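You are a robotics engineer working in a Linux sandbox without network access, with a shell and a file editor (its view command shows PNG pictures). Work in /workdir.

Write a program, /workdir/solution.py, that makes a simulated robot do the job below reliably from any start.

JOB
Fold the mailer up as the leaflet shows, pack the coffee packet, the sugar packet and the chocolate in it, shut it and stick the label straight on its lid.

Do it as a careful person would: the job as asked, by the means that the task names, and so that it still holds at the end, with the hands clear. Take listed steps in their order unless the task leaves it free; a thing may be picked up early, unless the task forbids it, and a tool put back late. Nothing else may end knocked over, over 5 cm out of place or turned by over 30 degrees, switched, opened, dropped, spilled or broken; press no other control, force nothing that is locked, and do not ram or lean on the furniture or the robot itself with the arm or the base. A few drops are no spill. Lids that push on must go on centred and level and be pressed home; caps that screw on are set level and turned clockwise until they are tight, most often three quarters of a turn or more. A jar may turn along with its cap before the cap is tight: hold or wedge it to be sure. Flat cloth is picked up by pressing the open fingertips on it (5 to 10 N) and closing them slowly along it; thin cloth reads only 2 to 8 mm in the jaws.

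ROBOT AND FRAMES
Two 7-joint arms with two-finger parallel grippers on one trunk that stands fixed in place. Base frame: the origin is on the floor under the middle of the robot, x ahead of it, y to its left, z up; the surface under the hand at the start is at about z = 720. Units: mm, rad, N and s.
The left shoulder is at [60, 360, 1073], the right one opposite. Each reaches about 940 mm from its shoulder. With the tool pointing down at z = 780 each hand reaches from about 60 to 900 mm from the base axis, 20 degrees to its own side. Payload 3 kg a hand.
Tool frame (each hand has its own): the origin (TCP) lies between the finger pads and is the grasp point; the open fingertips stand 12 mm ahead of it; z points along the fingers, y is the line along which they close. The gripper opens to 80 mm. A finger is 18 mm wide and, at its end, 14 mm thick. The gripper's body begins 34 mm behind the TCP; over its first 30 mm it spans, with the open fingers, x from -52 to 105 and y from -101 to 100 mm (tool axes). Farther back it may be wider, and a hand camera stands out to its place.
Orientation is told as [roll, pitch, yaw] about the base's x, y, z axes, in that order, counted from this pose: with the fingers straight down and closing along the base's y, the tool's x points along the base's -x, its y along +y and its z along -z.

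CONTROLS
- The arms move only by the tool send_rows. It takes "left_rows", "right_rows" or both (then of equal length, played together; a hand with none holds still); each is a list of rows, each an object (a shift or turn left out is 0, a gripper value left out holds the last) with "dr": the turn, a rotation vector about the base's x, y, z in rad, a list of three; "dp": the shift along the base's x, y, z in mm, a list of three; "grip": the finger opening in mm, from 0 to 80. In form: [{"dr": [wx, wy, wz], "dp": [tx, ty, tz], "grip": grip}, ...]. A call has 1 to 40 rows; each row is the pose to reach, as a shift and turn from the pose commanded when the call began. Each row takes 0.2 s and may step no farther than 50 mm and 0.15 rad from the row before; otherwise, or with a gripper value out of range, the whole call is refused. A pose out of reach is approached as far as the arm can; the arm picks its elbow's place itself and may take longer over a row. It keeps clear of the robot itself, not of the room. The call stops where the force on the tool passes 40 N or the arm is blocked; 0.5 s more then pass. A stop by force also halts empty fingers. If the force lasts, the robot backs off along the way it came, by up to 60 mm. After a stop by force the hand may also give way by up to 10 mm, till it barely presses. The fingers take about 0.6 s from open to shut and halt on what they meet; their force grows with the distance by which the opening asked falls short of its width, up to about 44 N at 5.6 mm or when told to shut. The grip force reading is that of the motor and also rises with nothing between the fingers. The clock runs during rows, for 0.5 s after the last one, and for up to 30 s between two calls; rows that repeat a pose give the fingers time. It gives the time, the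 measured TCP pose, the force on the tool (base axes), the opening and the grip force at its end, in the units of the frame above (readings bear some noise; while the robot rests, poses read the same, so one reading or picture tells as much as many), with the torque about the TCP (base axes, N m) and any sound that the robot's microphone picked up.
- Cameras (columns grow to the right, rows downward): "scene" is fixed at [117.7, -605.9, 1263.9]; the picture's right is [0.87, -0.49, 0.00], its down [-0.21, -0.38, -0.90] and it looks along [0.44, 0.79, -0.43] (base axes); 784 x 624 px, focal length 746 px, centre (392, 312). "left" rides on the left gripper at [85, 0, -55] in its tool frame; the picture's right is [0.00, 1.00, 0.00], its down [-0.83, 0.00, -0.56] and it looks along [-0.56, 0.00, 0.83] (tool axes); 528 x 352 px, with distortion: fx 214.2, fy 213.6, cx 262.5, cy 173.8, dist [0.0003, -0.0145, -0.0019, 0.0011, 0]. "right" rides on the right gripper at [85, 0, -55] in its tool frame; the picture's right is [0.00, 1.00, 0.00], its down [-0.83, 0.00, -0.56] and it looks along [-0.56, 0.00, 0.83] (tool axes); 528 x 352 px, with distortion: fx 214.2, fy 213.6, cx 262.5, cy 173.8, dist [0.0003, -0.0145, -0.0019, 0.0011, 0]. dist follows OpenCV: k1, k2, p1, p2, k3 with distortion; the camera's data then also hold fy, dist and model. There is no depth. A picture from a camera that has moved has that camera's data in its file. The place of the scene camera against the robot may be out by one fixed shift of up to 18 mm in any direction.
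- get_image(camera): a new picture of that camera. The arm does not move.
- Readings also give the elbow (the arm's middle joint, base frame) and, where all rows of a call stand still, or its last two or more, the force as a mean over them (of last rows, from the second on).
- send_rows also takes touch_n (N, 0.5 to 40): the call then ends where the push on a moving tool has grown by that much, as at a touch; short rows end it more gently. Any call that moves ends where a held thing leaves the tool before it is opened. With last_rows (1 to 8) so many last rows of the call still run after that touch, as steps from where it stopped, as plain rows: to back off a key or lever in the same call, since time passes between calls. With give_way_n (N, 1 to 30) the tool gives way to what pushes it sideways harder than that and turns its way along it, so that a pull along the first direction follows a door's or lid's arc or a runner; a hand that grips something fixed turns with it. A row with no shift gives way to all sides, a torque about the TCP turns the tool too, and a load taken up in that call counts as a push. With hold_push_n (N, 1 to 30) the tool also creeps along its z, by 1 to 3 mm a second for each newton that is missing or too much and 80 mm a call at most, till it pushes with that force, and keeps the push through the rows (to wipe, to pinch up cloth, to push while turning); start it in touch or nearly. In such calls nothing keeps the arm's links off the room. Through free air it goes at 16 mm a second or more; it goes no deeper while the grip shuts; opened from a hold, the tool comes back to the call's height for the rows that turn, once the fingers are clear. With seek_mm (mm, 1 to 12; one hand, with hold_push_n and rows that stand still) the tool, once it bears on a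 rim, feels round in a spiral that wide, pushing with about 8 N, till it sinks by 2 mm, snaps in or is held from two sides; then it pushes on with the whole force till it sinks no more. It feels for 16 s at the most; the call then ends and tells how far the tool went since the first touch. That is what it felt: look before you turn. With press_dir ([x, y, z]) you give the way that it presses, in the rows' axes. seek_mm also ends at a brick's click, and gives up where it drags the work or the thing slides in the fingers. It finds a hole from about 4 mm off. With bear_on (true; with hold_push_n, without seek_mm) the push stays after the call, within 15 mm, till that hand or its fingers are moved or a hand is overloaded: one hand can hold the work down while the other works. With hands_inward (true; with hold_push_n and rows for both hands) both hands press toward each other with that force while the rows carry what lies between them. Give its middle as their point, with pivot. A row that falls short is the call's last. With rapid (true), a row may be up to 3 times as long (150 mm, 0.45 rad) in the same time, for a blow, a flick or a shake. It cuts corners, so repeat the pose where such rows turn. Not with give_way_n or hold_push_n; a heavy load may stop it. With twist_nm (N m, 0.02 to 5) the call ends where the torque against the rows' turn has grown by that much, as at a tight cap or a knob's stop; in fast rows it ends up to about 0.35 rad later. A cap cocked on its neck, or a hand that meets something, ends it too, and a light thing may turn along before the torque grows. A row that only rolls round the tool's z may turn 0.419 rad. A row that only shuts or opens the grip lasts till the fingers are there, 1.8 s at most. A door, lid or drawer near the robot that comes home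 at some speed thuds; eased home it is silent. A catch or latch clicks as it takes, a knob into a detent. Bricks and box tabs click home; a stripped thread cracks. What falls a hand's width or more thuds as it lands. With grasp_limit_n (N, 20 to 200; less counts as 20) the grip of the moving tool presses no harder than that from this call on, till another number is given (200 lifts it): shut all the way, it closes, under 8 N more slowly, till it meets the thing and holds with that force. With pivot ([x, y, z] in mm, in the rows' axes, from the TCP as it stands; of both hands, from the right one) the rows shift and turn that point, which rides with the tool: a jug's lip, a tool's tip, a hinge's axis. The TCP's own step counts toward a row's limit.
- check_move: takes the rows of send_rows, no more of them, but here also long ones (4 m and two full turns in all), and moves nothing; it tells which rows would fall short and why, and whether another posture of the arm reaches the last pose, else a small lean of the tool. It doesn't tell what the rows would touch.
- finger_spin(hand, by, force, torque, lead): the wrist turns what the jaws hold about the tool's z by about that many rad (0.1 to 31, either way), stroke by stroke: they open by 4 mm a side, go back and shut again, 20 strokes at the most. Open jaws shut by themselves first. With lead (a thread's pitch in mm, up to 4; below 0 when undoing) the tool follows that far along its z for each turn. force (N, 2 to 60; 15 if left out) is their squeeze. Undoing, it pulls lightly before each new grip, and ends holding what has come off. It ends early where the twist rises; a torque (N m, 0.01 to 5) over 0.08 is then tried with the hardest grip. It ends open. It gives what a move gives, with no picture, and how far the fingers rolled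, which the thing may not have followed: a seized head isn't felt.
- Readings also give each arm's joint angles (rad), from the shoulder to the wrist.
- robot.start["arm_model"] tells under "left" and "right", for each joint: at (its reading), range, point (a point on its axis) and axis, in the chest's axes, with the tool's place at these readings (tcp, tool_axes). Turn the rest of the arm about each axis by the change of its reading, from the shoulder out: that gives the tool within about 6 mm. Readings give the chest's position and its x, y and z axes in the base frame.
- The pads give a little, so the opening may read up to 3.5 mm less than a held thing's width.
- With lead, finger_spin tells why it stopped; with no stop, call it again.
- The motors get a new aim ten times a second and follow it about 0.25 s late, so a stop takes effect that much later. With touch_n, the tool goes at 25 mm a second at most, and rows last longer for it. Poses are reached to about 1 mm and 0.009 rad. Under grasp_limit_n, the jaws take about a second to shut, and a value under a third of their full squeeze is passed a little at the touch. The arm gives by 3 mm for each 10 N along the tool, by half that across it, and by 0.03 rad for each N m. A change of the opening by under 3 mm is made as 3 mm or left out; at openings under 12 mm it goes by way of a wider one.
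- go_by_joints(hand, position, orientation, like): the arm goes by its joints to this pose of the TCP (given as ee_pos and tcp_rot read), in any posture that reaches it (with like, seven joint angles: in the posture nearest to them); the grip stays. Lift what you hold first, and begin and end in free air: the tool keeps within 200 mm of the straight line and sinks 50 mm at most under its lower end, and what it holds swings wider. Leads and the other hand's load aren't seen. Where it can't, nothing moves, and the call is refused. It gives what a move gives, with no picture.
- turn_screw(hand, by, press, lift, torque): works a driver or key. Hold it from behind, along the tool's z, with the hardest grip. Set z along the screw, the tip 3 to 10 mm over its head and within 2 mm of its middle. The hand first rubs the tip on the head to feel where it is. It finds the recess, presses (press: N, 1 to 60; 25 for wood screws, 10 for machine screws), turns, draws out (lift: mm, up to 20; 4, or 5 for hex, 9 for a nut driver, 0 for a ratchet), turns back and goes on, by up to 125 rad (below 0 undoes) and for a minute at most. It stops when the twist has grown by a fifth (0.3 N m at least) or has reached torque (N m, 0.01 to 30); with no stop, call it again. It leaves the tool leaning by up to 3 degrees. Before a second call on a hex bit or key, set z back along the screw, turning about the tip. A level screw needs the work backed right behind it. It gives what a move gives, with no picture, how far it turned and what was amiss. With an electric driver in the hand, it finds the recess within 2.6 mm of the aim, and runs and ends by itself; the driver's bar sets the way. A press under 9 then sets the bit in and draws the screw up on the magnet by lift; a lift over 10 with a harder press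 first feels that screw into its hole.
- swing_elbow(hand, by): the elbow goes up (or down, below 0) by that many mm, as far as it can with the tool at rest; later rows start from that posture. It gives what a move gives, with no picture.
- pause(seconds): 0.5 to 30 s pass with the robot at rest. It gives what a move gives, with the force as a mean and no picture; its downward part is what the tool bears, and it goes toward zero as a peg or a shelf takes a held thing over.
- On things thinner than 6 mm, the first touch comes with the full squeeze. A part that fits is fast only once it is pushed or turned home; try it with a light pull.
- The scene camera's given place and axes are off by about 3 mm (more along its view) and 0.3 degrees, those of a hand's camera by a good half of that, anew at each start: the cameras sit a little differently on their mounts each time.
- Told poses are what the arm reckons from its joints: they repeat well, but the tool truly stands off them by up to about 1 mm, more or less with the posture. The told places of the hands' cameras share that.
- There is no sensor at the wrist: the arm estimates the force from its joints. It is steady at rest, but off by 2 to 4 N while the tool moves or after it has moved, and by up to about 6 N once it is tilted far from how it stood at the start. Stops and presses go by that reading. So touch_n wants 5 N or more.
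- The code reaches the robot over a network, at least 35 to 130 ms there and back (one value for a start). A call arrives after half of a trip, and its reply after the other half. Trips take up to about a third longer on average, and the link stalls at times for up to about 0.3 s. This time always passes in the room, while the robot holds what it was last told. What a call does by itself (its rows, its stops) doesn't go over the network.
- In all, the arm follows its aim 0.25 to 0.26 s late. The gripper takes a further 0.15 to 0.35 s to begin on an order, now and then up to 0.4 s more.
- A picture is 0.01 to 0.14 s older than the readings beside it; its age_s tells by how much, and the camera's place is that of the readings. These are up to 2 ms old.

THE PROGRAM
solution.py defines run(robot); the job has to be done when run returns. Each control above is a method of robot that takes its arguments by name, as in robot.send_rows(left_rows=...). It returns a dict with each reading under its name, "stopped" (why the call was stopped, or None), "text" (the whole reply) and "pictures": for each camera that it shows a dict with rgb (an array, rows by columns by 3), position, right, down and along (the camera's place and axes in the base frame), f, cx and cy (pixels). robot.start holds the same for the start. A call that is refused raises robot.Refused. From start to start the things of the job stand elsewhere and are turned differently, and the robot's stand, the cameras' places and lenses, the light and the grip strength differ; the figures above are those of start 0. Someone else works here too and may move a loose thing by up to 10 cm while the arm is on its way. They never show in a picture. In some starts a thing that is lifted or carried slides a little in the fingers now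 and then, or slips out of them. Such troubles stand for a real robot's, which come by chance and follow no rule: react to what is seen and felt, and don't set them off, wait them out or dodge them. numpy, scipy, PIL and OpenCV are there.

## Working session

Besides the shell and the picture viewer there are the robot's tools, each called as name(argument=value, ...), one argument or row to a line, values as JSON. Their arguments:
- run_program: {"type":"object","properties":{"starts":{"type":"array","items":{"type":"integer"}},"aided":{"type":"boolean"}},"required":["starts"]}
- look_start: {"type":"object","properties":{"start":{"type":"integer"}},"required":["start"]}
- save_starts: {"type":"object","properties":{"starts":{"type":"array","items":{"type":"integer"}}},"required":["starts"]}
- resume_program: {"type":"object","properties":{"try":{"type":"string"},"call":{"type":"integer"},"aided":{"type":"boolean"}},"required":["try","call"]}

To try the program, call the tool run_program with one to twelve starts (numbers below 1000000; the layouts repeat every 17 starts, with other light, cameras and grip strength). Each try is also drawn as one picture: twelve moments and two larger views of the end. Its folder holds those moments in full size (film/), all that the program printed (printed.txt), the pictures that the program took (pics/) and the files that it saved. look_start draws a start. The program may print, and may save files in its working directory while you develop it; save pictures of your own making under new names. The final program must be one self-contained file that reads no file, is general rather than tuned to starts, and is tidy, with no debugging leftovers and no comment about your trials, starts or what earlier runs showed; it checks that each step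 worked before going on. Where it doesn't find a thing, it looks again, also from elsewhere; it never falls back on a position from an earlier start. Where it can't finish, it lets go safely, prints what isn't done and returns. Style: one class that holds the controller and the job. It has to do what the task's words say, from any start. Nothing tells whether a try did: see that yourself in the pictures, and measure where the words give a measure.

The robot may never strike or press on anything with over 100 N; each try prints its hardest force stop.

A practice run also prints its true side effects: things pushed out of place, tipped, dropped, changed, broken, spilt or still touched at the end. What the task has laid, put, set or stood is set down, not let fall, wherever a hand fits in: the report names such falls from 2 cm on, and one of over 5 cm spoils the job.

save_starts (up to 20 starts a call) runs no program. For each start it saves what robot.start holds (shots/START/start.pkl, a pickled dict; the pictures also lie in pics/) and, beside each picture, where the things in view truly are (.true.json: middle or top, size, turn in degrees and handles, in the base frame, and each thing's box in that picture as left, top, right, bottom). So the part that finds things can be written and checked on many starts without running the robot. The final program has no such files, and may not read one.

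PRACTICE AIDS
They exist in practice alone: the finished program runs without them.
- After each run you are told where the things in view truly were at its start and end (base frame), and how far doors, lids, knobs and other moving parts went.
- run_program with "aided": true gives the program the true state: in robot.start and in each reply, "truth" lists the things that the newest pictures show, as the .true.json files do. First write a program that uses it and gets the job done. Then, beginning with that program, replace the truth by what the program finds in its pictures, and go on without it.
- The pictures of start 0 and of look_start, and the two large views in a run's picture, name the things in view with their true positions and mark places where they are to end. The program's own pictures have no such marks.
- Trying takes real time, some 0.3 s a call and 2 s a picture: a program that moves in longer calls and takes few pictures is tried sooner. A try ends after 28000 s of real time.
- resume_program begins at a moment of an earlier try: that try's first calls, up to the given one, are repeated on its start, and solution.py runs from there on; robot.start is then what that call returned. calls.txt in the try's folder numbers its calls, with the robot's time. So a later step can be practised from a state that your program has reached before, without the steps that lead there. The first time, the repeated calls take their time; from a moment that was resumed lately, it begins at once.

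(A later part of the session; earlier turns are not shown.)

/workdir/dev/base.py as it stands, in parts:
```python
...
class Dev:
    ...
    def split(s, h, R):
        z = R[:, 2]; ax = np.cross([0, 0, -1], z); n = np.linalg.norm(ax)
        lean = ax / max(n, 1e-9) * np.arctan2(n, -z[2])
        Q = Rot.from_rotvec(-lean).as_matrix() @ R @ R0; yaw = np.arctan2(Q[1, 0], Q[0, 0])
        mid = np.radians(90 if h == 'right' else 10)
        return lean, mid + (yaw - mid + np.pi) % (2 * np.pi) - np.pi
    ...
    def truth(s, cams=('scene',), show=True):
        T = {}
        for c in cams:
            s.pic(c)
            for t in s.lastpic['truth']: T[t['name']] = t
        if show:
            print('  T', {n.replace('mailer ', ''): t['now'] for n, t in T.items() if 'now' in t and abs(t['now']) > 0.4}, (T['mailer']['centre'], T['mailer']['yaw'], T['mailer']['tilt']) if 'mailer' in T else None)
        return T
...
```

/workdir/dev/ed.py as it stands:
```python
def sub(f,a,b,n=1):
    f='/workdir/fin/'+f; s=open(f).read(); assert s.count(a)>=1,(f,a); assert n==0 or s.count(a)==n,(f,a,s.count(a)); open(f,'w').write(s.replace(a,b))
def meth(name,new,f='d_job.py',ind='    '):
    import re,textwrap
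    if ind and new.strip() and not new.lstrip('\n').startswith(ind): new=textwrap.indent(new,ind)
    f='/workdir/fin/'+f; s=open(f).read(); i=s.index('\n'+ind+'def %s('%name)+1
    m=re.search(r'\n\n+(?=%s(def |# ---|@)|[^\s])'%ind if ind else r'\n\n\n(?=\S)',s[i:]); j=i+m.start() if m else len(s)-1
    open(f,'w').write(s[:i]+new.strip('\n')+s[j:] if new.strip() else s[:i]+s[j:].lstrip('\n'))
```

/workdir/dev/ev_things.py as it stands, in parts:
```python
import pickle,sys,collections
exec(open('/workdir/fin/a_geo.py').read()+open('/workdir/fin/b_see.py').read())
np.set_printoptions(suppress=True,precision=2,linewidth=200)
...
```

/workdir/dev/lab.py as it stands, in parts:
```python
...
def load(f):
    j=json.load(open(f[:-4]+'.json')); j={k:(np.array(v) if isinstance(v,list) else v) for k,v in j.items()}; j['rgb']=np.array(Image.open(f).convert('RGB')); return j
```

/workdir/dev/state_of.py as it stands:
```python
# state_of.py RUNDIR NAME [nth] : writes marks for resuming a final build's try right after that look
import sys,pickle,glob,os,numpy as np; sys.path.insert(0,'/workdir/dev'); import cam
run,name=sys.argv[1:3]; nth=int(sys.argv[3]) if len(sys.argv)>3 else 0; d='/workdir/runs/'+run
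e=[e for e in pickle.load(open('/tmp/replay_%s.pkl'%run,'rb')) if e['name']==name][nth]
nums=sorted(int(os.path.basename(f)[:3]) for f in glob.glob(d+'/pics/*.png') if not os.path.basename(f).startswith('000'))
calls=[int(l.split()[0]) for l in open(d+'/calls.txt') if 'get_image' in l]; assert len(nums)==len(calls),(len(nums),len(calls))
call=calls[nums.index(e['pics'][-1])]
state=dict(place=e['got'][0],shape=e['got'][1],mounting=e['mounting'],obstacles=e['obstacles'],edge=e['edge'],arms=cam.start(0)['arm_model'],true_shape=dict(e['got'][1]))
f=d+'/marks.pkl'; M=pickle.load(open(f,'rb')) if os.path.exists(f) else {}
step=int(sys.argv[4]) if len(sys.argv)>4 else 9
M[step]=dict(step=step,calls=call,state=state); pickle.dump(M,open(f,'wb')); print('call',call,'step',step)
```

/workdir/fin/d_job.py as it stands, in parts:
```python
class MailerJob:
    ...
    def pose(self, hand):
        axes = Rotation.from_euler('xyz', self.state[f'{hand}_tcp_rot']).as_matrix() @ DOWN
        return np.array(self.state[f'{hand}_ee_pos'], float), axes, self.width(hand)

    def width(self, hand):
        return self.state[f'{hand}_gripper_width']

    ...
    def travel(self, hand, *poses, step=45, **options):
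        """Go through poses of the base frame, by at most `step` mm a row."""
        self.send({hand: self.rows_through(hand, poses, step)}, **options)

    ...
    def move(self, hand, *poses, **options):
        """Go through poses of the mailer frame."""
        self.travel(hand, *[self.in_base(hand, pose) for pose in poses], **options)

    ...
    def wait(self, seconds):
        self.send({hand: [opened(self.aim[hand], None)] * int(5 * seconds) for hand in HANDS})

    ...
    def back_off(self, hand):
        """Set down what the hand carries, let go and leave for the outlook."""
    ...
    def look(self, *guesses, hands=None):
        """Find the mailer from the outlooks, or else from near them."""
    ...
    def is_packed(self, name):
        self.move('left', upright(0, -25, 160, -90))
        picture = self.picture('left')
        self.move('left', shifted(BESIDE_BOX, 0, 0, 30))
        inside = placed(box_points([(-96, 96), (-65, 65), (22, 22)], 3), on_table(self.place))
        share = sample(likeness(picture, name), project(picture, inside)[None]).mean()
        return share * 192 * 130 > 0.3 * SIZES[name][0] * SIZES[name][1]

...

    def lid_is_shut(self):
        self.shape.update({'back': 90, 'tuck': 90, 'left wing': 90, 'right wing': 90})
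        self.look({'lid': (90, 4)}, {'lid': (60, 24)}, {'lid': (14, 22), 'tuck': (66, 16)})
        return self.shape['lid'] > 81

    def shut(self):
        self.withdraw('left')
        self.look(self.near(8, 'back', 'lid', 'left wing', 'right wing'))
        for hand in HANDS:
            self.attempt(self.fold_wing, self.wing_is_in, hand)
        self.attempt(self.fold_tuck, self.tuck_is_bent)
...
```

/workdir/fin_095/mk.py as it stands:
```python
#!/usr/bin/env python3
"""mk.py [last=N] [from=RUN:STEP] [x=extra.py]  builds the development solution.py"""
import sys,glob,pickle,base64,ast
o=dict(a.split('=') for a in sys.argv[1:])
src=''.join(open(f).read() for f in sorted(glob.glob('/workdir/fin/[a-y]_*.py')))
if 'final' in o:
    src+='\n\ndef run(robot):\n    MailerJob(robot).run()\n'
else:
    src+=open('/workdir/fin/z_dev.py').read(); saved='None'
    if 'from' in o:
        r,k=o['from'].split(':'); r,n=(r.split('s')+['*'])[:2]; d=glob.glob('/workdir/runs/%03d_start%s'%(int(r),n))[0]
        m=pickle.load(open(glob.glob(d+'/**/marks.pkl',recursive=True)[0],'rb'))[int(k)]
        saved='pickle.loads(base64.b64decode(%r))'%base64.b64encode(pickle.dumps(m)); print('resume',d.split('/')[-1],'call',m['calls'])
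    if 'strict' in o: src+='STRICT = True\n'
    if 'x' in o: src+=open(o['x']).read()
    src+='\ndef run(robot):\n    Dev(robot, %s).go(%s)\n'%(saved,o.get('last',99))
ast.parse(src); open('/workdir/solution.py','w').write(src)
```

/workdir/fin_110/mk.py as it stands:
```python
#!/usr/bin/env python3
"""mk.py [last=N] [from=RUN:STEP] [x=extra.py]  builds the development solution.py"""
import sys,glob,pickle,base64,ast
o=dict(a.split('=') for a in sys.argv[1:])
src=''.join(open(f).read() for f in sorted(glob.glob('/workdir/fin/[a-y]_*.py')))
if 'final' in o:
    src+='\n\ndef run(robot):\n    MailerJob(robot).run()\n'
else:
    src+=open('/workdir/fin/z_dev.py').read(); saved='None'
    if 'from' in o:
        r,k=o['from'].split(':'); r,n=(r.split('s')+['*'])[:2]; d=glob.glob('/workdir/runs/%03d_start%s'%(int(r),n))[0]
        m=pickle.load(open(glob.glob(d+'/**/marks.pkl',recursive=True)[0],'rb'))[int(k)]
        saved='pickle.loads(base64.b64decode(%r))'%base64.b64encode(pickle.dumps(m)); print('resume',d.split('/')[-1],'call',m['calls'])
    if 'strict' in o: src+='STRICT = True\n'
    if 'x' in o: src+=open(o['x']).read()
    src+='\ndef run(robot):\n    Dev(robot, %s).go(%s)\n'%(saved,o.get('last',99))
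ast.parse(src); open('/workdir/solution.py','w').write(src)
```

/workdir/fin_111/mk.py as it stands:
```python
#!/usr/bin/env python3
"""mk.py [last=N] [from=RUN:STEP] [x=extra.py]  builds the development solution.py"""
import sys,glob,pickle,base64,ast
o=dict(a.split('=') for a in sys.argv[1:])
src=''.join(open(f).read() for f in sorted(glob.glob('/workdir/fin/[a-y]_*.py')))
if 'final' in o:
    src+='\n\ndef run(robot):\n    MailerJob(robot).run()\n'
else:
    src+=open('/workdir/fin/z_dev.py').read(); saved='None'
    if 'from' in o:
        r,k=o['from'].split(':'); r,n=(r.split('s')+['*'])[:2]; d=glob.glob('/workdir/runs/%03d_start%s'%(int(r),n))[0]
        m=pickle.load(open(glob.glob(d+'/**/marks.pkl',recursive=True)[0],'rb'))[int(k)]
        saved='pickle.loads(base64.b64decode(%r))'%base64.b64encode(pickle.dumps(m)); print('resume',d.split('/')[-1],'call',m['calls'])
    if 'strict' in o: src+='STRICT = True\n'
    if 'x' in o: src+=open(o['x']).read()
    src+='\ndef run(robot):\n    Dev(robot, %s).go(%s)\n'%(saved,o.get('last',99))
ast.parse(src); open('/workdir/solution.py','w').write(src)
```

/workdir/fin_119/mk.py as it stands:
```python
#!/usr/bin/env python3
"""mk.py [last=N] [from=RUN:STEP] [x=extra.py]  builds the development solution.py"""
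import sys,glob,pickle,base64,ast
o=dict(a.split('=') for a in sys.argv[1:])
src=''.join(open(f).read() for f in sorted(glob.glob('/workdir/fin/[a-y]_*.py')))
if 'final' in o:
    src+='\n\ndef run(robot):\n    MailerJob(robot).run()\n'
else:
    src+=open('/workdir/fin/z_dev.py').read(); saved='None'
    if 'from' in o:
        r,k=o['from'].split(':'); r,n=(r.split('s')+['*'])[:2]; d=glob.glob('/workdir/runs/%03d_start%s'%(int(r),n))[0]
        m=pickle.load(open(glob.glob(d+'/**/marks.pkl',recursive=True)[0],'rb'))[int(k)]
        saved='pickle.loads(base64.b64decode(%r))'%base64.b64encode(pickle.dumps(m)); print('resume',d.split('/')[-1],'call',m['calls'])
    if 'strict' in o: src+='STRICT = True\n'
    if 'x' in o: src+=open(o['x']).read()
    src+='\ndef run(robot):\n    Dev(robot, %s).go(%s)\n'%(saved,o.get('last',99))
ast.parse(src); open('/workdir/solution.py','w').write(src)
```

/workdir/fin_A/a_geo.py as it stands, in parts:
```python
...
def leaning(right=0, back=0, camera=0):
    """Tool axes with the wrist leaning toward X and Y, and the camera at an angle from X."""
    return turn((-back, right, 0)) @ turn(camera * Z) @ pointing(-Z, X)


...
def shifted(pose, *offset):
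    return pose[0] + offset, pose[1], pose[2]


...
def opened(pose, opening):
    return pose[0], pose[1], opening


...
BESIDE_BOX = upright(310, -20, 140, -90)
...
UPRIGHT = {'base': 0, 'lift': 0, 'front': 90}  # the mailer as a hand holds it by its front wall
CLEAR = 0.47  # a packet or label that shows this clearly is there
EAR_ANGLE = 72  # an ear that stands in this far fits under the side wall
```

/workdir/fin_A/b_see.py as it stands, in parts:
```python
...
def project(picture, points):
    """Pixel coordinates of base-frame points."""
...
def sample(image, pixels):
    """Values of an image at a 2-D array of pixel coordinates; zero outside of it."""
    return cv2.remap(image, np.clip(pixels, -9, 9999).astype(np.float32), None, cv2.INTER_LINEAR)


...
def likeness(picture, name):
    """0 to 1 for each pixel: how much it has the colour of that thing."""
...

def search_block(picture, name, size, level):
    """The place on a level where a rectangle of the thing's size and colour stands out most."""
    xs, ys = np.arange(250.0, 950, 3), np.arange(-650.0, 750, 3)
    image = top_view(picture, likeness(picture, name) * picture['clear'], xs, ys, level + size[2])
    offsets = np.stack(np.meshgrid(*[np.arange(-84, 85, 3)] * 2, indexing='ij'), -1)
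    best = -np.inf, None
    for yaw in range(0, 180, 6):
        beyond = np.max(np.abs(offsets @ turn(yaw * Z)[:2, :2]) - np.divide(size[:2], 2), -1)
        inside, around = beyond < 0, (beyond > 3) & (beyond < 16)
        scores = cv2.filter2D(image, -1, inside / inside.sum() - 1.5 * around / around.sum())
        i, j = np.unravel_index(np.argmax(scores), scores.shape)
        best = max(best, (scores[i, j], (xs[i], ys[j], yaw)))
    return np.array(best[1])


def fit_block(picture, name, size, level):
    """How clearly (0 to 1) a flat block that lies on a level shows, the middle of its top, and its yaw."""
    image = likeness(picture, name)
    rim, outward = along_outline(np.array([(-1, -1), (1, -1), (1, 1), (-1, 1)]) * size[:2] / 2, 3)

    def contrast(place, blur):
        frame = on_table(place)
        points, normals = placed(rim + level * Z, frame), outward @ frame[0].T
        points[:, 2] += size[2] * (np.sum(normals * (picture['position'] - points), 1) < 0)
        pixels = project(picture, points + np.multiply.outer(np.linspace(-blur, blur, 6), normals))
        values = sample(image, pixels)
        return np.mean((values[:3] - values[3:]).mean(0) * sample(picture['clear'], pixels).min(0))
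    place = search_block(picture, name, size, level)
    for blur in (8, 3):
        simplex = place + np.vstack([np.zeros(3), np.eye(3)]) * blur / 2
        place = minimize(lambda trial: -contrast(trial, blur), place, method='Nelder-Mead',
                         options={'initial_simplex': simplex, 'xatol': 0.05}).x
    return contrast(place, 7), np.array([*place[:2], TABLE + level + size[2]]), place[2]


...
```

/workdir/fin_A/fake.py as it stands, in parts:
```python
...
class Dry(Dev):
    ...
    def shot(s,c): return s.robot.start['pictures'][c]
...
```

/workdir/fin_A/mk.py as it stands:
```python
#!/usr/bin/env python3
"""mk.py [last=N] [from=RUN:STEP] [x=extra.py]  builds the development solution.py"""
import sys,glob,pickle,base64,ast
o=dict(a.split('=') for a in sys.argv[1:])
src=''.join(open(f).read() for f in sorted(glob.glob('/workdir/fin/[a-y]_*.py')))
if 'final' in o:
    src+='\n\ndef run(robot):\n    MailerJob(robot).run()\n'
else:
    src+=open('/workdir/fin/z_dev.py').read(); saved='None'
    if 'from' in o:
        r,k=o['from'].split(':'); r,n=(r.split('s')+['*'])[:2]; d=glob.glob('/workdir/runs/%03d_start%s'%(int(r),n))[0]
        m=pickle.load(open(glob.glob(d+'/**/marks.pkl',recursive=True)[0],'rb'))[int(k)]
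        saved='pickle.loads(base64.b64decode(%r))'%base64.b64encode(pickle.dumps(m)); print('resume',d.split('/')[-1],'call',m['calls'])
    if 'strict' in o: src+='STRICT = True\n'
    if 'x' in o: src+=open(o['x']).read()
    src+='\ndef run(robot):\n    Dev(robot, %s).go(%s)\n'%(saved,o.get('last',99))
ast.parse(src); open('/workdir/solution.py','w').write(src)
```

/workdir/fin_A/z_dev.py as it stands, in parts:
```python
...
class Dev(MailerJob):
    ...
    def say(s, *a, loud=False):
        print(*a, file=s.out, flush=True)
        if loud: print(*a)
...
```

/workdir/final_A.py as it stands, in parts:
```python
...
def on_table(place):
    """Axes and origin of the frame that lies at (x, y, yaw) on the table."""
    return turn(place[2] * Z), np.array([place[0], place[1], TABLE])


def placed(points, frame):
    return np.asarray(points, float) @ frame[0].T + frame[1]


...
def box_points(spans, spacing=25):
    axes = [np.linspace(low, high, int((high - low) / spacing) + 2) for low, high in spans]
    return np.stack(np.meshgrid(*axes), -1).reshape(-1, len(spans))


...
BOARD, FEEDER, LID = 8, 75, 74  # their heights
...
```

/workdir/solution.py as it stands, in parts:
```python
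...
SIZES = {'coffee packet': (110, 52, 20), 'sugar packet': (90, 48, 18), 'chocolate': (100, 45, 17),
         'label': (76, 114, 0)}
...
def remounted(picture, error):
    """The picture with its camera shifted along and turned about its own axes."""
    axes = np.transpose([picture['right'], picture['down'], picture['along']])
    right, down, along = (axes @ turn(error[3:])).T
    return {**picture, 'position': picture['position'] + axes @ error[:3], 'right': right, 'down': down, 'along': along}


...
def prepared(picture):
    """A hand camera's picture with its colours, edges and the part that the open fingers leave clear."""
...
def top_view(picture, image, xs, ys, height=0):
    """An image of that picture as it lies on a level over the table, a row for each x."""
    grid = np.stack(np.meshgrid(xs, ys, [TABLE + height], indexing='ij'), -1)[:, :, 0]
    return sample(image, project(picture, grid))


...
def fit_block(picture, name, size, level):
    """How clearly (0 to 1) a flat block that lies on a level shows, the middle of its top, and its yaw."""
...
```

```bash
cd /workdir/fin; cat > /tmp/e4.py <<'EOF'
from ed import *
meth('lid_is_shut','''
def lid_is_shut(self):
    """An open box has much the outline of a shut one, so the coffee packet must be out of sight, too."""
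    self.shape.update({'back': 90, 'tuck': 90, 'left wing': 90, 'right wing': 90})
    pictures = self.look({'lid': (90, 4)}, {'lid': (60, 24)})
    top = placed(box_points([(-92, 92), (-62, 62), (LID, LID)], 2), on_table(self.place))
    if max(np.percentile(likeness_at(picture, 'coffee packet', top), 98) for picture in pictures) > 0.45:
        self.look({'lid': (30, 36), 'tuck': (70, 20)})
    return self.shape['lid'] > 81
''')
sub('d_job.py',"share = sample(likeness(picture, name), project(picture, inside)[None]).mean()","share = likeness_at(picture, name, inside).mean()")
sub('b_see.py',"def search_block(",'''def likeness_at(picture, name, points):
    return sample(likeness(picture, name), project(picture, points)[None])


def search_block(''')
EOF
PYTHONPATH=/workdir/dev python /tmp/e4.py
cat > /tmp/sl.py <<'EOF'
import pickle,glob,numpy as np
np.set_printoptions(suppress=True,precision=0,linewidth=200)
for f in sorted(glob.glob('/workdir/runs/*/log.pkl')):
    if int(f.split('/')[3][:3])<90: continue
    L=pickle.load(open(f,'rb'))
    ks=[k for k,e in enumerate(L) if e['kind']=='move' and e['stopped'] and 'left the tool' in e['stopped'] and e['where'].split(':')[0] in('pick_up','put_in_box')]
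    for k in ks:
        e=L[k]; prev=[x for x in L[:k] if x['kind']=='thing'][-1]; nxt=[x for x in L[k:] if x['kind']=='thing']
        mv=[x for x in L[:k] if x['kind']=='move'][-3:]
        print(f.split('/')[3],e['where'],e['stopped'][:90],'| t since grip %.1f'%(e['time']-[x for x in L[:k] if x['kind']=='move' and x['where'].startswith('pick_up') and x['left_gripper_width']<56][-1]['time']), 'hand',np.array(e['left_ee_pos']), 'widths',[round(x['left_gripper_width'],1) for x in mv],[round(x['left_gripper_force'],1) for x in mv])
        if nxt:
            n=nxt[0]; print('    ',prev['name'],np.array(prev['T'][prev['name']]['centre']),'->',np.array(n['T'].get(prev['name'],{'centre':0})['centre']),'board',[np.array(x['T']['order board']['centre']) for x in (prev,n) if 'order board' in x['T']])
EOF
python /tmp/sl.py; grep -E "broke|packed.*False" /tmp/r2*.txt | head -20; grep -E "find (coffee|sugar|choc)" /tmp/r211.txt /tmp/r213.txt /tmp/r209.txt | cut -c6-100
```

```text
104_start28 pick_up:1333 stopped in row 3 (left hand): the held thing left the tool; the commanded pose is now the  | t since grip 1.1 hand [685. 449. 858.] widths [56.8, 56.8, 44.5] [0.0, 0.1, 20.5]
     chocolate [694. 449. 736.] -> [694. 449. 736.] board [array([682., 369., 735.]), array([682., 369., 735.])]
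110_start43 pick_up:1360 stopped in row 3 (left hand): the held thing left the tool; the commanded pose is now the  | t since grip 1.6 hand [634. 289. 859.] widths [58.3, 58.3, 44.6] [0.1, 0.0, 18.7]
     chocolate [640. 288. 736.] -> [640. 288. 736.] board [array([644., 370., 735.]), array([644., 370., 735.])]
110_start47 put_in_box:1370 stopped in row 4 (left hand): the held thing left the tool; the commanded pose is now the  | t since grip 4.8 hand [441. 159. 850.] widths [50.6, 50.6, 50.6] [17.6, 17.4, 17.3]
     coffee packet [730. 400. 738.] -> [436. 235. 730.] board [array([650., 451., 735.])]
111_start56 pick_up:1369 stopped in row 3 (left hand): the held thing left the tool; the commanded pose is now the  | t since grip 1.7 hand [572. 347. 861.] widths [66.6, 63.6, 50.5] [0.1, 0.0, 19.1]
     coffee packet [572. 340. 738.] -> [572. 340. 738.] board [array([665., 318., 735.]), array([665., 318., 735.])]
111_start56 put_in_box:1377 stopped in row 7 (left hand): the held thing left the tool; the commanded pose is now the  | t since grip 2.1 hand [510. 328. 861.] widths [64.7, 50.5, 50.5] [0.1, 17.9, 18.1]
     coffee packet [519. 332. 737.] -> [519. 332. 737.] board [array([665., 318., 735.]), array([665., 318., 735.])]
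111_start66 put_in_box:1377 stopped in row 9 (left hand): the held thing left the tool; the commanded pose is now the  | t since grip 2.6 hand [449. 339. 861.] widths [63.9, 50.4, 50.4] [0.1, 19.2, 19.5]
     coffee packet [446. 359. 736.] -> [446. 359. 736.] board [array([547., 454., 735.]), array([547., 454., 735.])]
/tmp/r211.txt:  packed sugar packet False
/tmp/r211.txt:  packed sugar packet False
/tmp/r211.txt:   (other camera next: step broke off)
/tmp/r211.txt:  packed chocolate False
/tmp/r211.txt:   (other camera next: step broke off)
/tmp/r211.txt:   (other camera next: step broke off)
/tmp/r212.txt:   (other camera next: step broke off)
/tmp/r212.txt:  packed sugar packet False
/tmp/r212.txt:   (other camera next: step broke off)
/tmp/r212.txt:  packed sugar packet False
/tmp/r213.txt:   (other camera next: step broke off)
/tmp/r213.txt:  packed sugar packet False
/tmp/r213.txt:   (other camera next: step broke off)
/tmp/r213.txt:   (other camera next: step broke off)
r211.txt:  find coffee packet [404] [519.3 327.6 748. ] 85.69162741424964
r211.txt:  find coffee packet [410] [519.6 328.3 748. ] 85.5251553346138
r211.txt:  find sugar packet [425] [606.8 316.6 746. ] 80.2722492249772
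r211.txt:  find sugar packet [428] [606.9 316.6 746. ] 80.60635178122635
r211.txt:  find sugar packet [449] [457.9 203.2 738. ] 4.018878099191305
r211.txt:  find sugar packet [457] [458.  201.8 738. ] 3.9708115569758187
r211.txt:  find sugar packet [478] [452.2 236.1 738. ] -5.765471418369142
r211.txt:  find sugar packet [484] [451.2 236.  738. ] -5.9980223049637615
r211.txt:  find chocolate [499] [694.8 304.5 745. ] 83.6888450211867
r211.txt:  find chocolate [501] [694.7 305.2 745. ] 83.90008039648339
r211.txt:  find chocolate [516] [626.7 298.2 745. ] 87.42337374676194
r211.txt:  find chocolate [519] [626.4 303.2 745. ] 87.18842714038968
r213.txt:  find coffee packet [425] [644.2 463.4 748. ] 2.635451989756694
r213.txt:  find coffee packet [429] [644.1 465.  748. ] 2.3847765997742645
r213.txt:  find sugar packet [444] [642.6 376.2 746. ] -2.697275989640435
r213.txt:  find sugar packet [448] [643.1 377.3 746. ] -2.3728711365934236
r213.txt:  find sugar packet [463] [641.  375.8 746. ] -2.0009849659079246
r213.txt:  find sugar packet [465] [640.2 376.5 746. ] -1.5961715420260596
r213.txt:  find chocolate [481] [644.2 288.  745. ] 1.9200418865268043
r213.txt:  find chocolate [484] [644.3 289.  745. ] 1.7293339556717369
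r209.txt:  find coffee packet [4] [570.5 336.  748. ] 81.25562614018678
r209.txt:  find sugar packet [6] [656.5 317.5 746. ] 75.95008426150883
r209.txt:  find chocolate [7, 9, 11, 14, 16] [739. 303. 745.] 80.61428597909043
r209.txt:  find coffee packet [443] [570.9 336.7 748. ] 81.07542671230128
r209.txt:  find coffee packet [447] [571.1 337.6 748. ] 81.02888378886395
r209.txt:  find sugar packet [463] [657.  318.5 746. ] 75.89716532564711
r209.txt:  find sugar packet [465] [657.2 320.3 746. ] 76.05176097626344
r209.txt:  find chocolate [480] [745.2 299.3 745. ] 79.68683049918965
r209.txt:  find chocolate [484] [744.9 307.5 745. ] 79.54574062450081
```

```bash
cd /workdir/fin; ./mk.py final=1; cat > /tmp/c209.py <<'EOF'
import sys,pickle,glob; sys.path.insert(0,'/workdir/dev'); import cam
exec(open('/workdir/solution.py').read()); np.set_printoptions(suppress=True,precision=2)
ims=[]
for k in (7,16,480,484):
    p=prepared(cam.load('/workdir/runs/120_start209/pics/%03d_left.png'%k)); r=fit_block(p,'chocolate',SIZES['chocolate'],8); print(k,r)
    px=project(p,np.array([744,301,745.])+np.array([(x,y,0) for x in (-15,0,15) for y in (-35,0,35)])).round().astype(int); print(np.median(p['rgb'][px[:,1],px[:,0]],0))
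    if k in (7,484): ims.append(np.hstack([p['rgb'],np.dstack([likeness(p,'chocolate')*255]*3).astype(np.uint8)]))
cv2.imwrite('/tmp/c209.png',np.vstack(ims)[:,:,::-1])
EOF
python /tmp/c209.py; cat /workdir/dev/ev_things.py
```

```text
7 (np.float32(0.44693854), array([745.16, 301.2 , 745.  ]), np.float64(79.4055481803052))
[116. 150.  91.]
16 (np.float32(0.49384555), array([739.05, 303.02, 745.  ]), np.float64(80.61428597909043))
[114. 141.  88.]
480 (np.float32(0.4915628), array([743.36, 297.98, 745.  ]), np.float64(79.84714559910438))
[ 96. 144.  87.]
484 (np.float32(0.5838978), array([744.4 , 309.11, 745.  ]), np.float64(79.93545141540692))
[116. 153. 105.]
import pickle,sys,collections
exec(open('/workdir/fin/a_geo.py').read()+open('/workdir/fin/b_see.py').read())
np.set_printoptions(suppress=True,precision=2,linewidth=200)
D=pickle.load(open('/workdir/dev/things.pkl','rb'))
def pic(p,m=None):
    q={k:v for k,v in p.items() if k!='png'}; q['rgb']=cv2.imdecode(np.frombuffer(p['png'],np.uint8),1); q=prepared(q)
    return q if m is None else remounted(q,m)
def colours(P,centre,yaw,size):
    f=on_table((*centre[:2],yaw)); pts=box_points([(-size[0]/2+5,size[0]/2-5),(-size[1]/2+5,size[1]/2-5),(centre[2]-TABLE,)*2],5)
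    px=project(P,placed(pts,f))[None]; return np.median(sample(P['rgb'],px)[0],0)
```

View /tmp/c209.png

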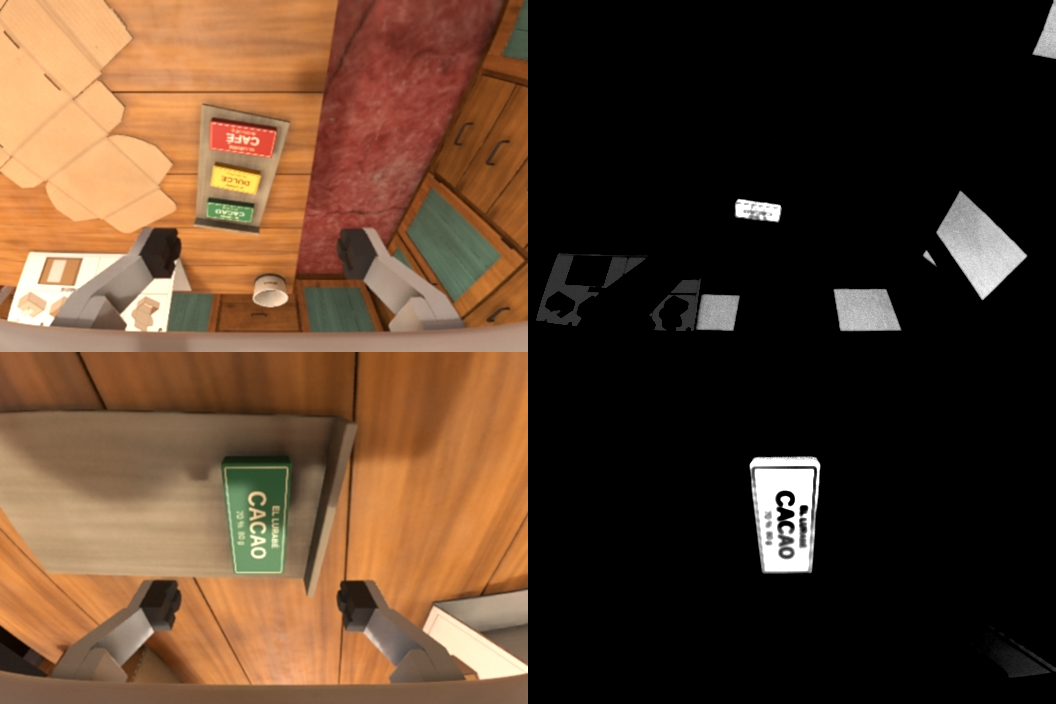

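```bash
cd /workdir/fin; export OMP_NUM_THREADS=1 OPENBLAS_NUM_THREADS=1; cat ../dev/ev2.py; cat > /tmp/e5.py <<'EOF'
from ed import *
sub('b_see.py',"    image = likeness(picture, name)\n","    image = cv2.morphologyEx(likeness(picture, name), cv2.MORPH_CLOSE, np.ones((5, 5)))  # without its print\n")
EOF
PYTHONPATH=/workdir/dev python /tmp/e5.py; ./mk.py final=1; python /tmp/c209.py; cd ../dev; (python ev3.py a > /tmp/a.txt & python ev3.py b > /tmp/b.txt; wait); cat /tmp/a.txt /tmp/b.txt
```

```text
exec(open('/workdir/dev/ev_things.py').read())
import cam
old=likeness
def new(picture,name):
    if name!='label': return old(picture,name)
    red, green, blue = np.moveaxis(picture['logs'], -1, 0)
    white=max(np.percentile(blue[picture['clear']>0],99.5),np.log(200))
    return np.clip(1+(blue-white+0.12)/0.45,0,1)*np.clip(1+(blue-red+0.22)/0.2,0,1)
def ev(P,level):
    global likeness; r=[]
    for likeness in (old,new): r.append(fit_block(P,'label',SIZES['label'],level))
    return r
def blank(P,m,yaw,col):
    q=dict(P); rgb=P['rgb'].copy(); px=project(P,placed([(x*42,y*61,m[2]-TABLE) for x,y in ((-1,-1),(1,-1),(1,1),(-1,1))],on_table((*m[:2],yaw))))
    cv2.fillPoly(rgb,[px.round().astype(np.int32)],col); q['rgb']=rgb; return prepared(q)
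mode=sys.argv[1]; R=[]
if mode=='feeder':
    for o in [o for o in D if o['kind']=='thing' and o['name']=='label' and 'label' in o['T']][::2]:
        P=pic(o['pics']['right'],o['mounting']['right']); t=o['T']['label']; c=np.array(t['centre']); r=ev(P,FEEDER); f=ev(blank(P,c,t['yaw'],(80,75,75)),FEEDER)
        R.append([int(o['run'].split('start')[1]),r[0][0],r[1][0],f[0][0],f[1][0],*[np.linalg.norm((x[1]-c)[:2]) for x in r],*[abs(wrapped(x[2]-t['yaw'],180)) for x in r]])
    import glob
    for fn in sorted(glob.glob('/workdir/runs/116_start59/pics/0[23]*right.png'))[1:]:
        r=ev(prepared(cam.load(fn)),FEEDER); print(fn[-13:],round(r[0][0],2),round(r[1][0],2),r[1][1])
else:
    for o in [o for o in D if o['kind']=='look' and 'label' in o['T'] and int(o['run'][:3])>=110][::2]:
        t=o['T']['label']; c=np.array(t['centre'])
        for h in o['pics']:
            P=pic(o['pics'][h],o['mounting'][h]); r=ev(P,LID)
            col=np.median(sample(P['rgb'],project(P,c+np.array([(x,y,0) for x in (-30,0,30) for y in (50,55,-50)]))[None])[0],0)
            f=ev(blank(P,c,t['yaw'],col.tolist()),LID); on=lambda x: x[0] if np.linalg.norm((x[1]-c)[:2])<110 else 0
            R.append([int(o['run'].split('start')[1]),r[0][0],r[1][0],on(f[0]),on(f[1]),*[np.linalg.norm((x[1]-c)[:2]) for x in r],*[abs(wrapped(x[2]-t['yaw'],180)) for x in r]])
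R=np.array(R); print(mode,len(R),'cols: start old new falseold falsenew errold errnew yawold yawnew'); print(np.percentile(R,[0,5,50,95,100],axis=0)); print(R[np.argsort(R[:,2])[:4]])
7 (np.float32(0.45482826), array([745.1 , 301.16, 745.  ]), np.float64(79.34109034787035))
[116. 150.  91.]
16 (np.float32(0.5439908), array([745.33, 300.88, 745.  ]), np.float64(79.55569341780605))
[114. 141.  88.]
480 (np.float32(0.4912623), array([743.39, 297.91, 745.  ]), np.float64(79.91961704396277))
[ 96. 144.  87.]
484 (np.float32(0.63765174), array([743.58, 308.94, 745.  ]), np.float64(81.29511693718511))
[116. 153. 105.]
coffee packet 41 true [0.05 0.69 0.87 0.94] err 585.6895201762693 false [0.16 0.39 0.4 ]
sugar packet 38 true [0.68 0.71 0.84 0.97] err 4.046872367342799 false [0.09 0.28 0.48]
chocolate 39 true [0.62 0.63 0.76 0.91] err 5.073024134394777 false [0.03 0.35 0.37]
coffee packet 38 true [0.64 0.67 0.82 0.91] err 5.542405194287863 [[103.0, 0.64, 0.63], [115.0, 0.64, 2.72], [132.0, 0.68, 2.82]]
sugar packet 38 true [0.6  0.63 0.78 0.89] err 5.496211767088104 [[130.0, 0.6, 5.5], [105.0, 0.6, 0.42], [126.0, 0.63, 1.58]]
chocolate 37 true [0.59 0.61 0.74 0.94] err 6.76886500994341 [[120.0, 0.59, 3.81], [110.0, 0.6, 0.88], [112.0, 0.61, 3.16]]
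```

```bash
cd /workdir/dev; cat > /tmp/c2.py <<'EOF'
import sys,pickle,glob; sys.path.insert(0,'/workdir/dev'); import cam
exec(open('/workdir/solution.py').read()); np.set_printoptions(suppress=True,precision=2)
m=pickle.load(open('/tmp/replay_120_start209.pkl','rb'))[-1]['mounting']; ims=[]
for k in (7,447,480,484):
    p=remounted(prepared(cam.load('/workdir/runs/120_start209/pics/%03d_left.png'%k)),m['left']); xs,ys=np.arange(680,810,.4),np.arange(235,365,.4)
    im=top_view(p,p['rgb'],xs,ys,25).copy(); c,mid,yaw=fit_block(p,'chocolate',SIZES['chocolate'],8); print(k,c,mid,yaw)
    for (x,y,a),col in (((*mid[:2],yaw),(0,255,255)),((744,301,-100),(255,0,255))):
        P=placed([(-50,-22.5,0),(50,-22.5,0),(50,22.5,0),(-50,22.5,0)],on_table((x,y,a))); cv2.polylines(im,[np.c_[(P[:,1]-235)/.4,(P[:,0]-680)/.4].round().astype(np.int32)],True,col)
    ims.append(im)
cv2.imwrite('/tmp/c209.png',np.hstack(ims)[:,:,::-1])
import json
S={}
for n in range(100,140):
    for k,t in cam.truth(n).items():
        if k in SIZES: S.setdefault(k,[]).append(t['size'])
for k in S: print(k,np.min(S[k],0),np.max(S[k],0))
EOF
python /tmp/c2.py
```

```text
7 0.4820474 [746.66 300.8  745.  ] 79.1667085181857
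447 0.48039737 [743.29 300.31 745.  ] 80.83173332032874
480 0.5202989 [745.12 299.6  745.  ] 79.53283883256243
484 0.7408598 [744.17 307.54 745.  ] 80.36575831622159
coffee packet [110.  52.  20.] [110.  52.  20.]
sugar packet [90. 48. 18.] [90. 48. 18.]
chocolate [100.  45.  17.] [100.  45.  17.]
label [ 76. 114.   0.] [ 76. 114.   0.]
```

View /tmp/c209.png

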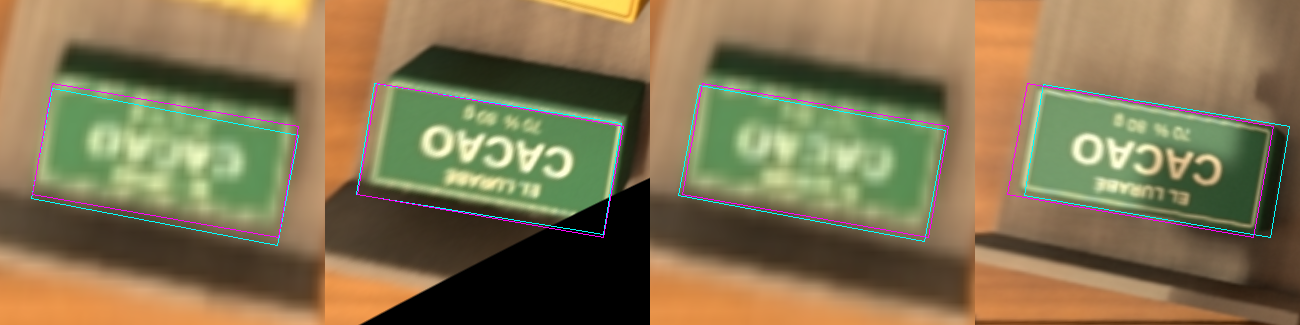

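```bash
cd /workdir/runs; for f in 120_start209/pics/484_left 120_start209/pics/465_left 120_start209/pics/447_left 120_start211/pics/519_left; do python -c "
import json;d=json.load(open('$f.json'));print(d['position'],d['along'],d['age_s'])"; done
cat > /tmp/g.py <<'EOF'
import pickle,glob,numpy as np
np.set_printoptions(suppress=True,precision=1,linewidth=200)
R=[]
for f in sorted(glob.glob('/workdir/runs/11[01]_*/log.pkl')):
    L=pickle.load(open(f,'rb')); last=0
    for e in L:
        if e['kind']=='move': last=e['call']
        if e['kind']=='thing' and e['tag']>0 and e['name'] in e['T']:
            h=list(e['pics'])[0]; p=e['pics'][h]; t=e['T'][e['name']]
            if p['position'][2]<1000: R.append((e['name']=='label',e['call']-last-1,p['age_s'],np.linalg.norm((e['got'][0]-t['centre'])[:2])))
R=np.array(R,float)
for lab in (0,1):
    for nm,m in (('no joints',R[:,1]==0),('joints',R[:,1]>0)):
        m=m&(R[:,0]==lab)
        if m.any(): print('label' if lab else 'packet',nm,m.sum(),np.percentile(R[m,3],[50,90,100]),'corr age %.2f'%np.corrcoef(R[m,2],R[m,3])[0,1])
EOF
python /tmp/g.py
```

```text
[762.3, 391.8, 872.6] [-0.1008, -0.5561, -0.8249] 0.025
[680.6, 407.8, 873.7] [-0.1402, -0.5428, -0.8281] 0.045
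[586.8, 428.3, 877.2] [-0.0871, -0.5537, -0.8281] 0.017
[631.7, 390.0, 873.3] [-0.0306, -0.5604, -0.8277] 0.099
packet no joints 21 [1.4 2.8 3.9] corr age 0.14
packet joints 53 [ 1.4  4.2 96. ] corr age 0.04
label joints 23 [1.4 2.3 2.6] corr age 0.07
```

```bash
cd /workdir/fin; sed -i 's/^CLEAR = 0.47 /CLEAR = 0.4 /' a_geo.py; grep -n "^CLEAR" a_geo.py; grep -h -B1 -A3 -E "find .* e\[ *-?[0-9]{2,3}\.|find .* e\[ *-?[0-9.]+ +-?[0-9]{2,3}\." /workdir/runs/11[01]_*/dev.txt | cut -c1-200 | head -30; grep -l -E "find .* e\[ *-?[0-9]{2,3}\.|find .* e\[ *-?[0-9.]+ +-?[0-9]{2,3}\." /workdir/runs/11[01]_*/dev.txt
cd /workdir; python dev/state_of.py 120_start212 put_in_box 0 7
cat > dev/x7.py <<'EOF'
def exp(self):
    def where(tag):
        self.T={}; cv2.imwrite('see_%s.png'%tag,self.shot('scene')['rgb'][:,:,::-1])
        self.say(tag,'t%.1f'%self.state['time'],self.pose('left')[0],'w%.1f'%self.width('left'),*['%s %s'%(n[:5],np.array(self.T[n]['centre'])) for n in ('order board','sugar packet','chocolate') if n in self.T],(self.state.get('stopped') or '')[:60],loud=True)
    self.carrier='left'; where('a')
    self.travel('left', opened(shifted(self.aim['left'],0,0,110),None)); where('b')
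    try: self.move('left', (BESIDE_BOX[0], leaning(15,0,-90), None))
    except RuntimeError as e: self.say(e)
    where('c')
    for k in range(3): self.wait(0.4); where('d%d'%k)
    self.back_off('left'); where('e')
Dev.steps=lambda s:[('x',lambda:exp(s))]*8
EOF
cd fin; ./mk.py from=120s212:7 x=/workdir/dev/x7.py last=7
```

```text
328:CLEAR = 0.4  # a packet or label that shows this clearly is there
call 373 step 7
resume 120_start212 call 373
```

resume_program(
  try="120_start212",
  call=409,
  aided=true,
)

```text
start 212: the program ran to its end; ended at 869 s after 22 calls; force stops 1, the hardest at 40 N; side effects: parcel board was pushed out of place; picture: runs/123_start212/film.png
truly, at the start (base frame, mm): mailer middle [511.0, -18.0, 721.0], turned -105.0 degrees; coffee packet middle [611.0, 333.0, 738.0], turned -80.0 degrees; mailer inside top [515.0, -19.0, 723.0], turned -105.0 degrees; sugar packet middle [699.0, 343.0, 737.0], turned -85.0 degrees; chocolate middle [786.0, 354.0, 736.0], turned -81.0 degrees; label middle [672.0, -367.0, 795.0], turned -84.0 degrees; mailer right back ear middle [578.0, -176.0, 721.0], turned to 0.0 degrees (shut 90.0, open 0.0); label feeder middle [698.0, -364.0, 757.0], turned -84.0 degrees; mailer right lid wing middle [684.0, -191.0, 721.0], turned to 0.0 degrees (shut 90.0, open 0.0); mailer left inner wall middle [568.0, 199.0, 721.0], turned to 0.0 degrees (shut 90.0, open 0.0); mailer right wall top middle [465.0, -196.0, 721.0], turned to 0.0 degrees (shut 90.0, open 0.0); mailer right outer wall middle [475.0, -158.0, 721.0], turned to 0.0 degrees (shut 90.0, open 0.0); mailer left wall top middle [558.0, 161.0, 721.0], turned to 0.0 degrees (shut 90.0, open 0.0); mailer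 right inner wall middle [455.0, -234.0, 721.0], turned to 0.0 degrees (shut 90.0, open 0.0); mailer left front ear middle [445.0, 141.0, 721.0], turned to -0.0 degrees (shut 90.0, open 0.0); mailer lid middle [714.0, -70.0, 721.0], turned to 0.0 degrees (shut 90.0, open 0.0)
truly, at the end (base frame, mm): mailer middle [470.0, -2.0, 721.0], turned -90.0 degrees; coffee packet middle [473.0, 56.0, 733.0], turned -1.0 degrees; mailer inside top [474.0, -2.0, 723.0], turned -90.0 degrees; sugar packet middle [486.0, 286.0, 734.0], turned -20.0 degrees; chocolate middle [732.0, 346.0, 736.0], turned -80.0 degrees; label middle [672.0, -367.0, 795.0], turned -84.0 degrees; mailer right lid wing middle [562.0, -116.0, 863.0], turned to -51.1 degrees (shut 90.0, open 0.0); mailer left lid wing middle [562.0, 112.0, 863.0], turned to -51.3 degrees (shut 90.0, open 0.0); mailer tuck flap middle [542.0, -2.0, 962.0], turned to 0.4 degrees (shut 90.0, open 0.0); mailer right wall top middle [470.0, -107.0, 795.0], turned to 79.9 degrees (shut 90.0, open 0.0); mailer left wall top middle [470.0, 103.0, 795.0], turned to 80.5 degrees (shut 90.0, open 0.0); mailer lid middle [541.0, -2.0, 862.0], turned to -0.2 degrees (shut 90.0, open 0.0); mailer right outer wall middle [470.0, -110.0, 758.0], turned to 89.7 degrees (shut 90.0, open 0.0); mailer left outer wall middle [470.0, 107.0, 758.0], turned to 89.7 degrees (shut 90.0, open 0.0); mailer right inner wall middle [470.0, -103.0, 760.0], turned to 99.5 degrees (shut 90.0, open 0.0); mailer left inner wall middle [470.0, 100.0, 760.0], turned to 98.9 degrees (shut 90.0, open 0.0)
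truly, parts that move: mailer right back ear turns from 90 (shut) to 0 (open) degrees: 0 at the start, -46.8 to 151.9 on the way, 89.6 at the end; mailer right lid wing turns from 90 (shut) to 0 (open) degrees: 0 at the start, -95.7 to 0 on the way, -51.1 at the end; mailer left inner wall turns from 90 (shut) to 0 (open) degrees: 0 at the start, 0 to 116.7 on the way, 98.9 at the end; mailer right wall top turns from 90 (shut) to 0 (open) degrees: 0 at the start, -0.1 to 99.7 on the way, 79.9 at the end; mailer right outer wall turns from 90 (shut) to 0 (open) degrees: 0 at the start, 0 to 90.4 on the way, 89.7 at the end; mailer left wall top turns from 90 (shut) to 0 (open) degrees: 0 at the start, 0 to 99.4 on the way, 80.5 at the end; mailer right inner wall turns from 90 (shut) to 0 (open) degrees: 0 at the start, 0 to 111.1 on the way, 99.5 at the end; mailer left front ear turns from 90 (shut) to 0 (open) degrees: -0 at the start, -0 to 143.6 on the way, 89.6 at the end
a t836.8 [552.8 294.1 742.2] w47.2 order [652. 335. 735.] sugar [555. 290. 738.] choco [732. 346. 736.] 
b t838.1 [553.6 294.6 851.9] w47.2 order [652. 335. 735.] sugar [555. 290. 847.] choco [732. 346. 736.] 
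   heard: thud exp:1757
c t840.5 [463.8 307.5 858.7] w29.7 order [652. 335. 735.] sugar [485. 288. 734.] choco [732. 346. 736.] stopped in row 7 (left hand): the held thing left the tool; 
d0 t841.8 [463.9 307.5 858.7] w2.8 order [652. 335. 735.] sugar [485. 288. 734.] choco [732. 346. 736.] 
d1 t843.0 [463.9 307.5 858.7] w0.0 order [652. 335. 735.] sugar [485. 288. 734.] choco [732. 346. 736.] 
d2 t844.1 [463.9 307.5 858.7] w0.0 order [652. 335. 735.] sugar [485. 288. 734.] choco [732. 346. 736.] 
e t868.9 [ 458.1  214.3 1009.1] w79.4 sugar [486. 286. 734.] choco [732. 346. 736.] 
DONE
```

```bash
cd /workdir/runs; sed -n '362,401p' 120_start212/calls.txt | awk 'NR>1{printf "%s:%.1f:%s ", $1,$2-t,substr($4,1,5)} {t=$2}'; echo; grep -i "heard\|SHORT\|LEANT" 123_start212/dev.txt; python - <<'EOF'
import pickle,glob,numpy as np
np.set_printoptions(suppress=True,precision=1,linewidth=200)
L=pickle.load(open('/workdir/runs/123_start212/log.pkl','rb'))
for e in L:
    if e['kind']=='move': print(e['call'],e['where'],np.array(e['left_ee_pos']),np.array(e['left_contact_force']),e['left_gripper_width'],e['left_gripper_force'],(e['stopped'] or '')[:150])
R=[]
for f in sorted(glob.glob('/workdir/runs/11[01]_*/log.pkl')):
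    L=[e for e in pickle.load(open(f,'rb')) if e['kind']=='move' and e['where'].startswith('pick_up')]
    for a,b in zip(L,L[1:]):
        if 30<a['left_ee_pos'][2]-b['left_ee_pos'][2]<60 or b['stopped'] and 'force' in b['stopped']:
            R.append([*np.array(b['left_contact_force'])-a['left_contact_force'],a['left_ee_pos'][2]-b['left_ee_pos'][2],a['left_gripper_width']-b['left_gripper_width'],bool(b['stopped'])])
R=np.array(R); print(len(R)); print(np.percentile(R,[0,10,50,90,100],axis=0))
EOF
```

```text
363:0.1:get_i 364:2.8:send_ 365:2.0:go_by 366:1.6:go_by 367:0.1:get_i 368:1.4:send_ 369:2.5:send_ 370:2.0:send_ 371:1.2:send_ 372:2.6:send_ 373:0.2:get_i 374:2.7:send_ 375:2.6:send_ 376:1.4:send_ 377:1.2:send_ 378:1.5:send_ 379:0.1:get_i 380:2.0:send_ 381:1.5:send_ 382:0.1:get_i 383:3.1:send_ 384:0.2:get_i 385:1.9:send_ 386:2.6:send_ 387:2.0:send_ 388:5.1:send_ 389:1.0:send_ 390:1.0:send_ 391:1.0:send_ 392:0.9:send_ 393:2.8:send_ 394:1.2:send_ 395:1.6:send_ 396:1.4:send_ 397:2.4:send_ 398:1.6:send_ 399:0.9:send_ 400:2.8:send_ 401:0.1:get_i 
   heard: thud exp:1757
375 exp:1756 [553.6 294.6 851.9] [ 0.1 -0.6 -0.2] 47.2 19.3 
377 exp:1757 [463.8 307.5 858.7] [ 0.  -0.4  1.2] 29.7 0.0 stopped in row 7 (left hand): the held thing left the tool; the commanded pose is now the measured one
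379 exp:1760 [463.9 307.5 858.7] [ 0.3 -0.2  0.9] 2.8 0.0 
381 exp:1760 [463.9 307.5 858.7] [ 0.4 -0.3  0.9] 0.0 32.2 
383 exp:1760 [463.9 307.5 858.7] [ 0.4 -0.2  0.9] 0.0 32.5 
385 back_off:877 [464.6 308.  755.5] [-1.3  1.3  5.3] 0.0 32.8 stopped in row 23 (left hand): the force on the tool passed its limit at 40 N (the readings are from after the stop); the commanded pose is now the me
386 back_off:881 [464.5 307.9 755.7] [0.  0.8 3. ] 24.8 0.0 
387 back_off:883 [464.3 318.4 804.9] [ 0.3 -0.1  1.3] 24.8 0.0 
388 back_off:887 [ 464.   319.  1019.6] [0.5 1.4 0.8] 24.8 0.0 
394 back_off:889 [ 458.1  214.3 1009.1] [1.  0.5 1.5] 79.4 0.0 
77
[[-3.  -2.5 -1.9 42.9 -9.   0. ]
 [-1.4 -1.3 -0.9 43.6  0.   0. ]
 [-0.2  0.   0.4 44.7  0.   0. ]
 [ 1.1  0.9  1.7 45.7  3.   0. ]
 [ 2.1  2.8  2.5 59.5  4.2  0. ]]
```

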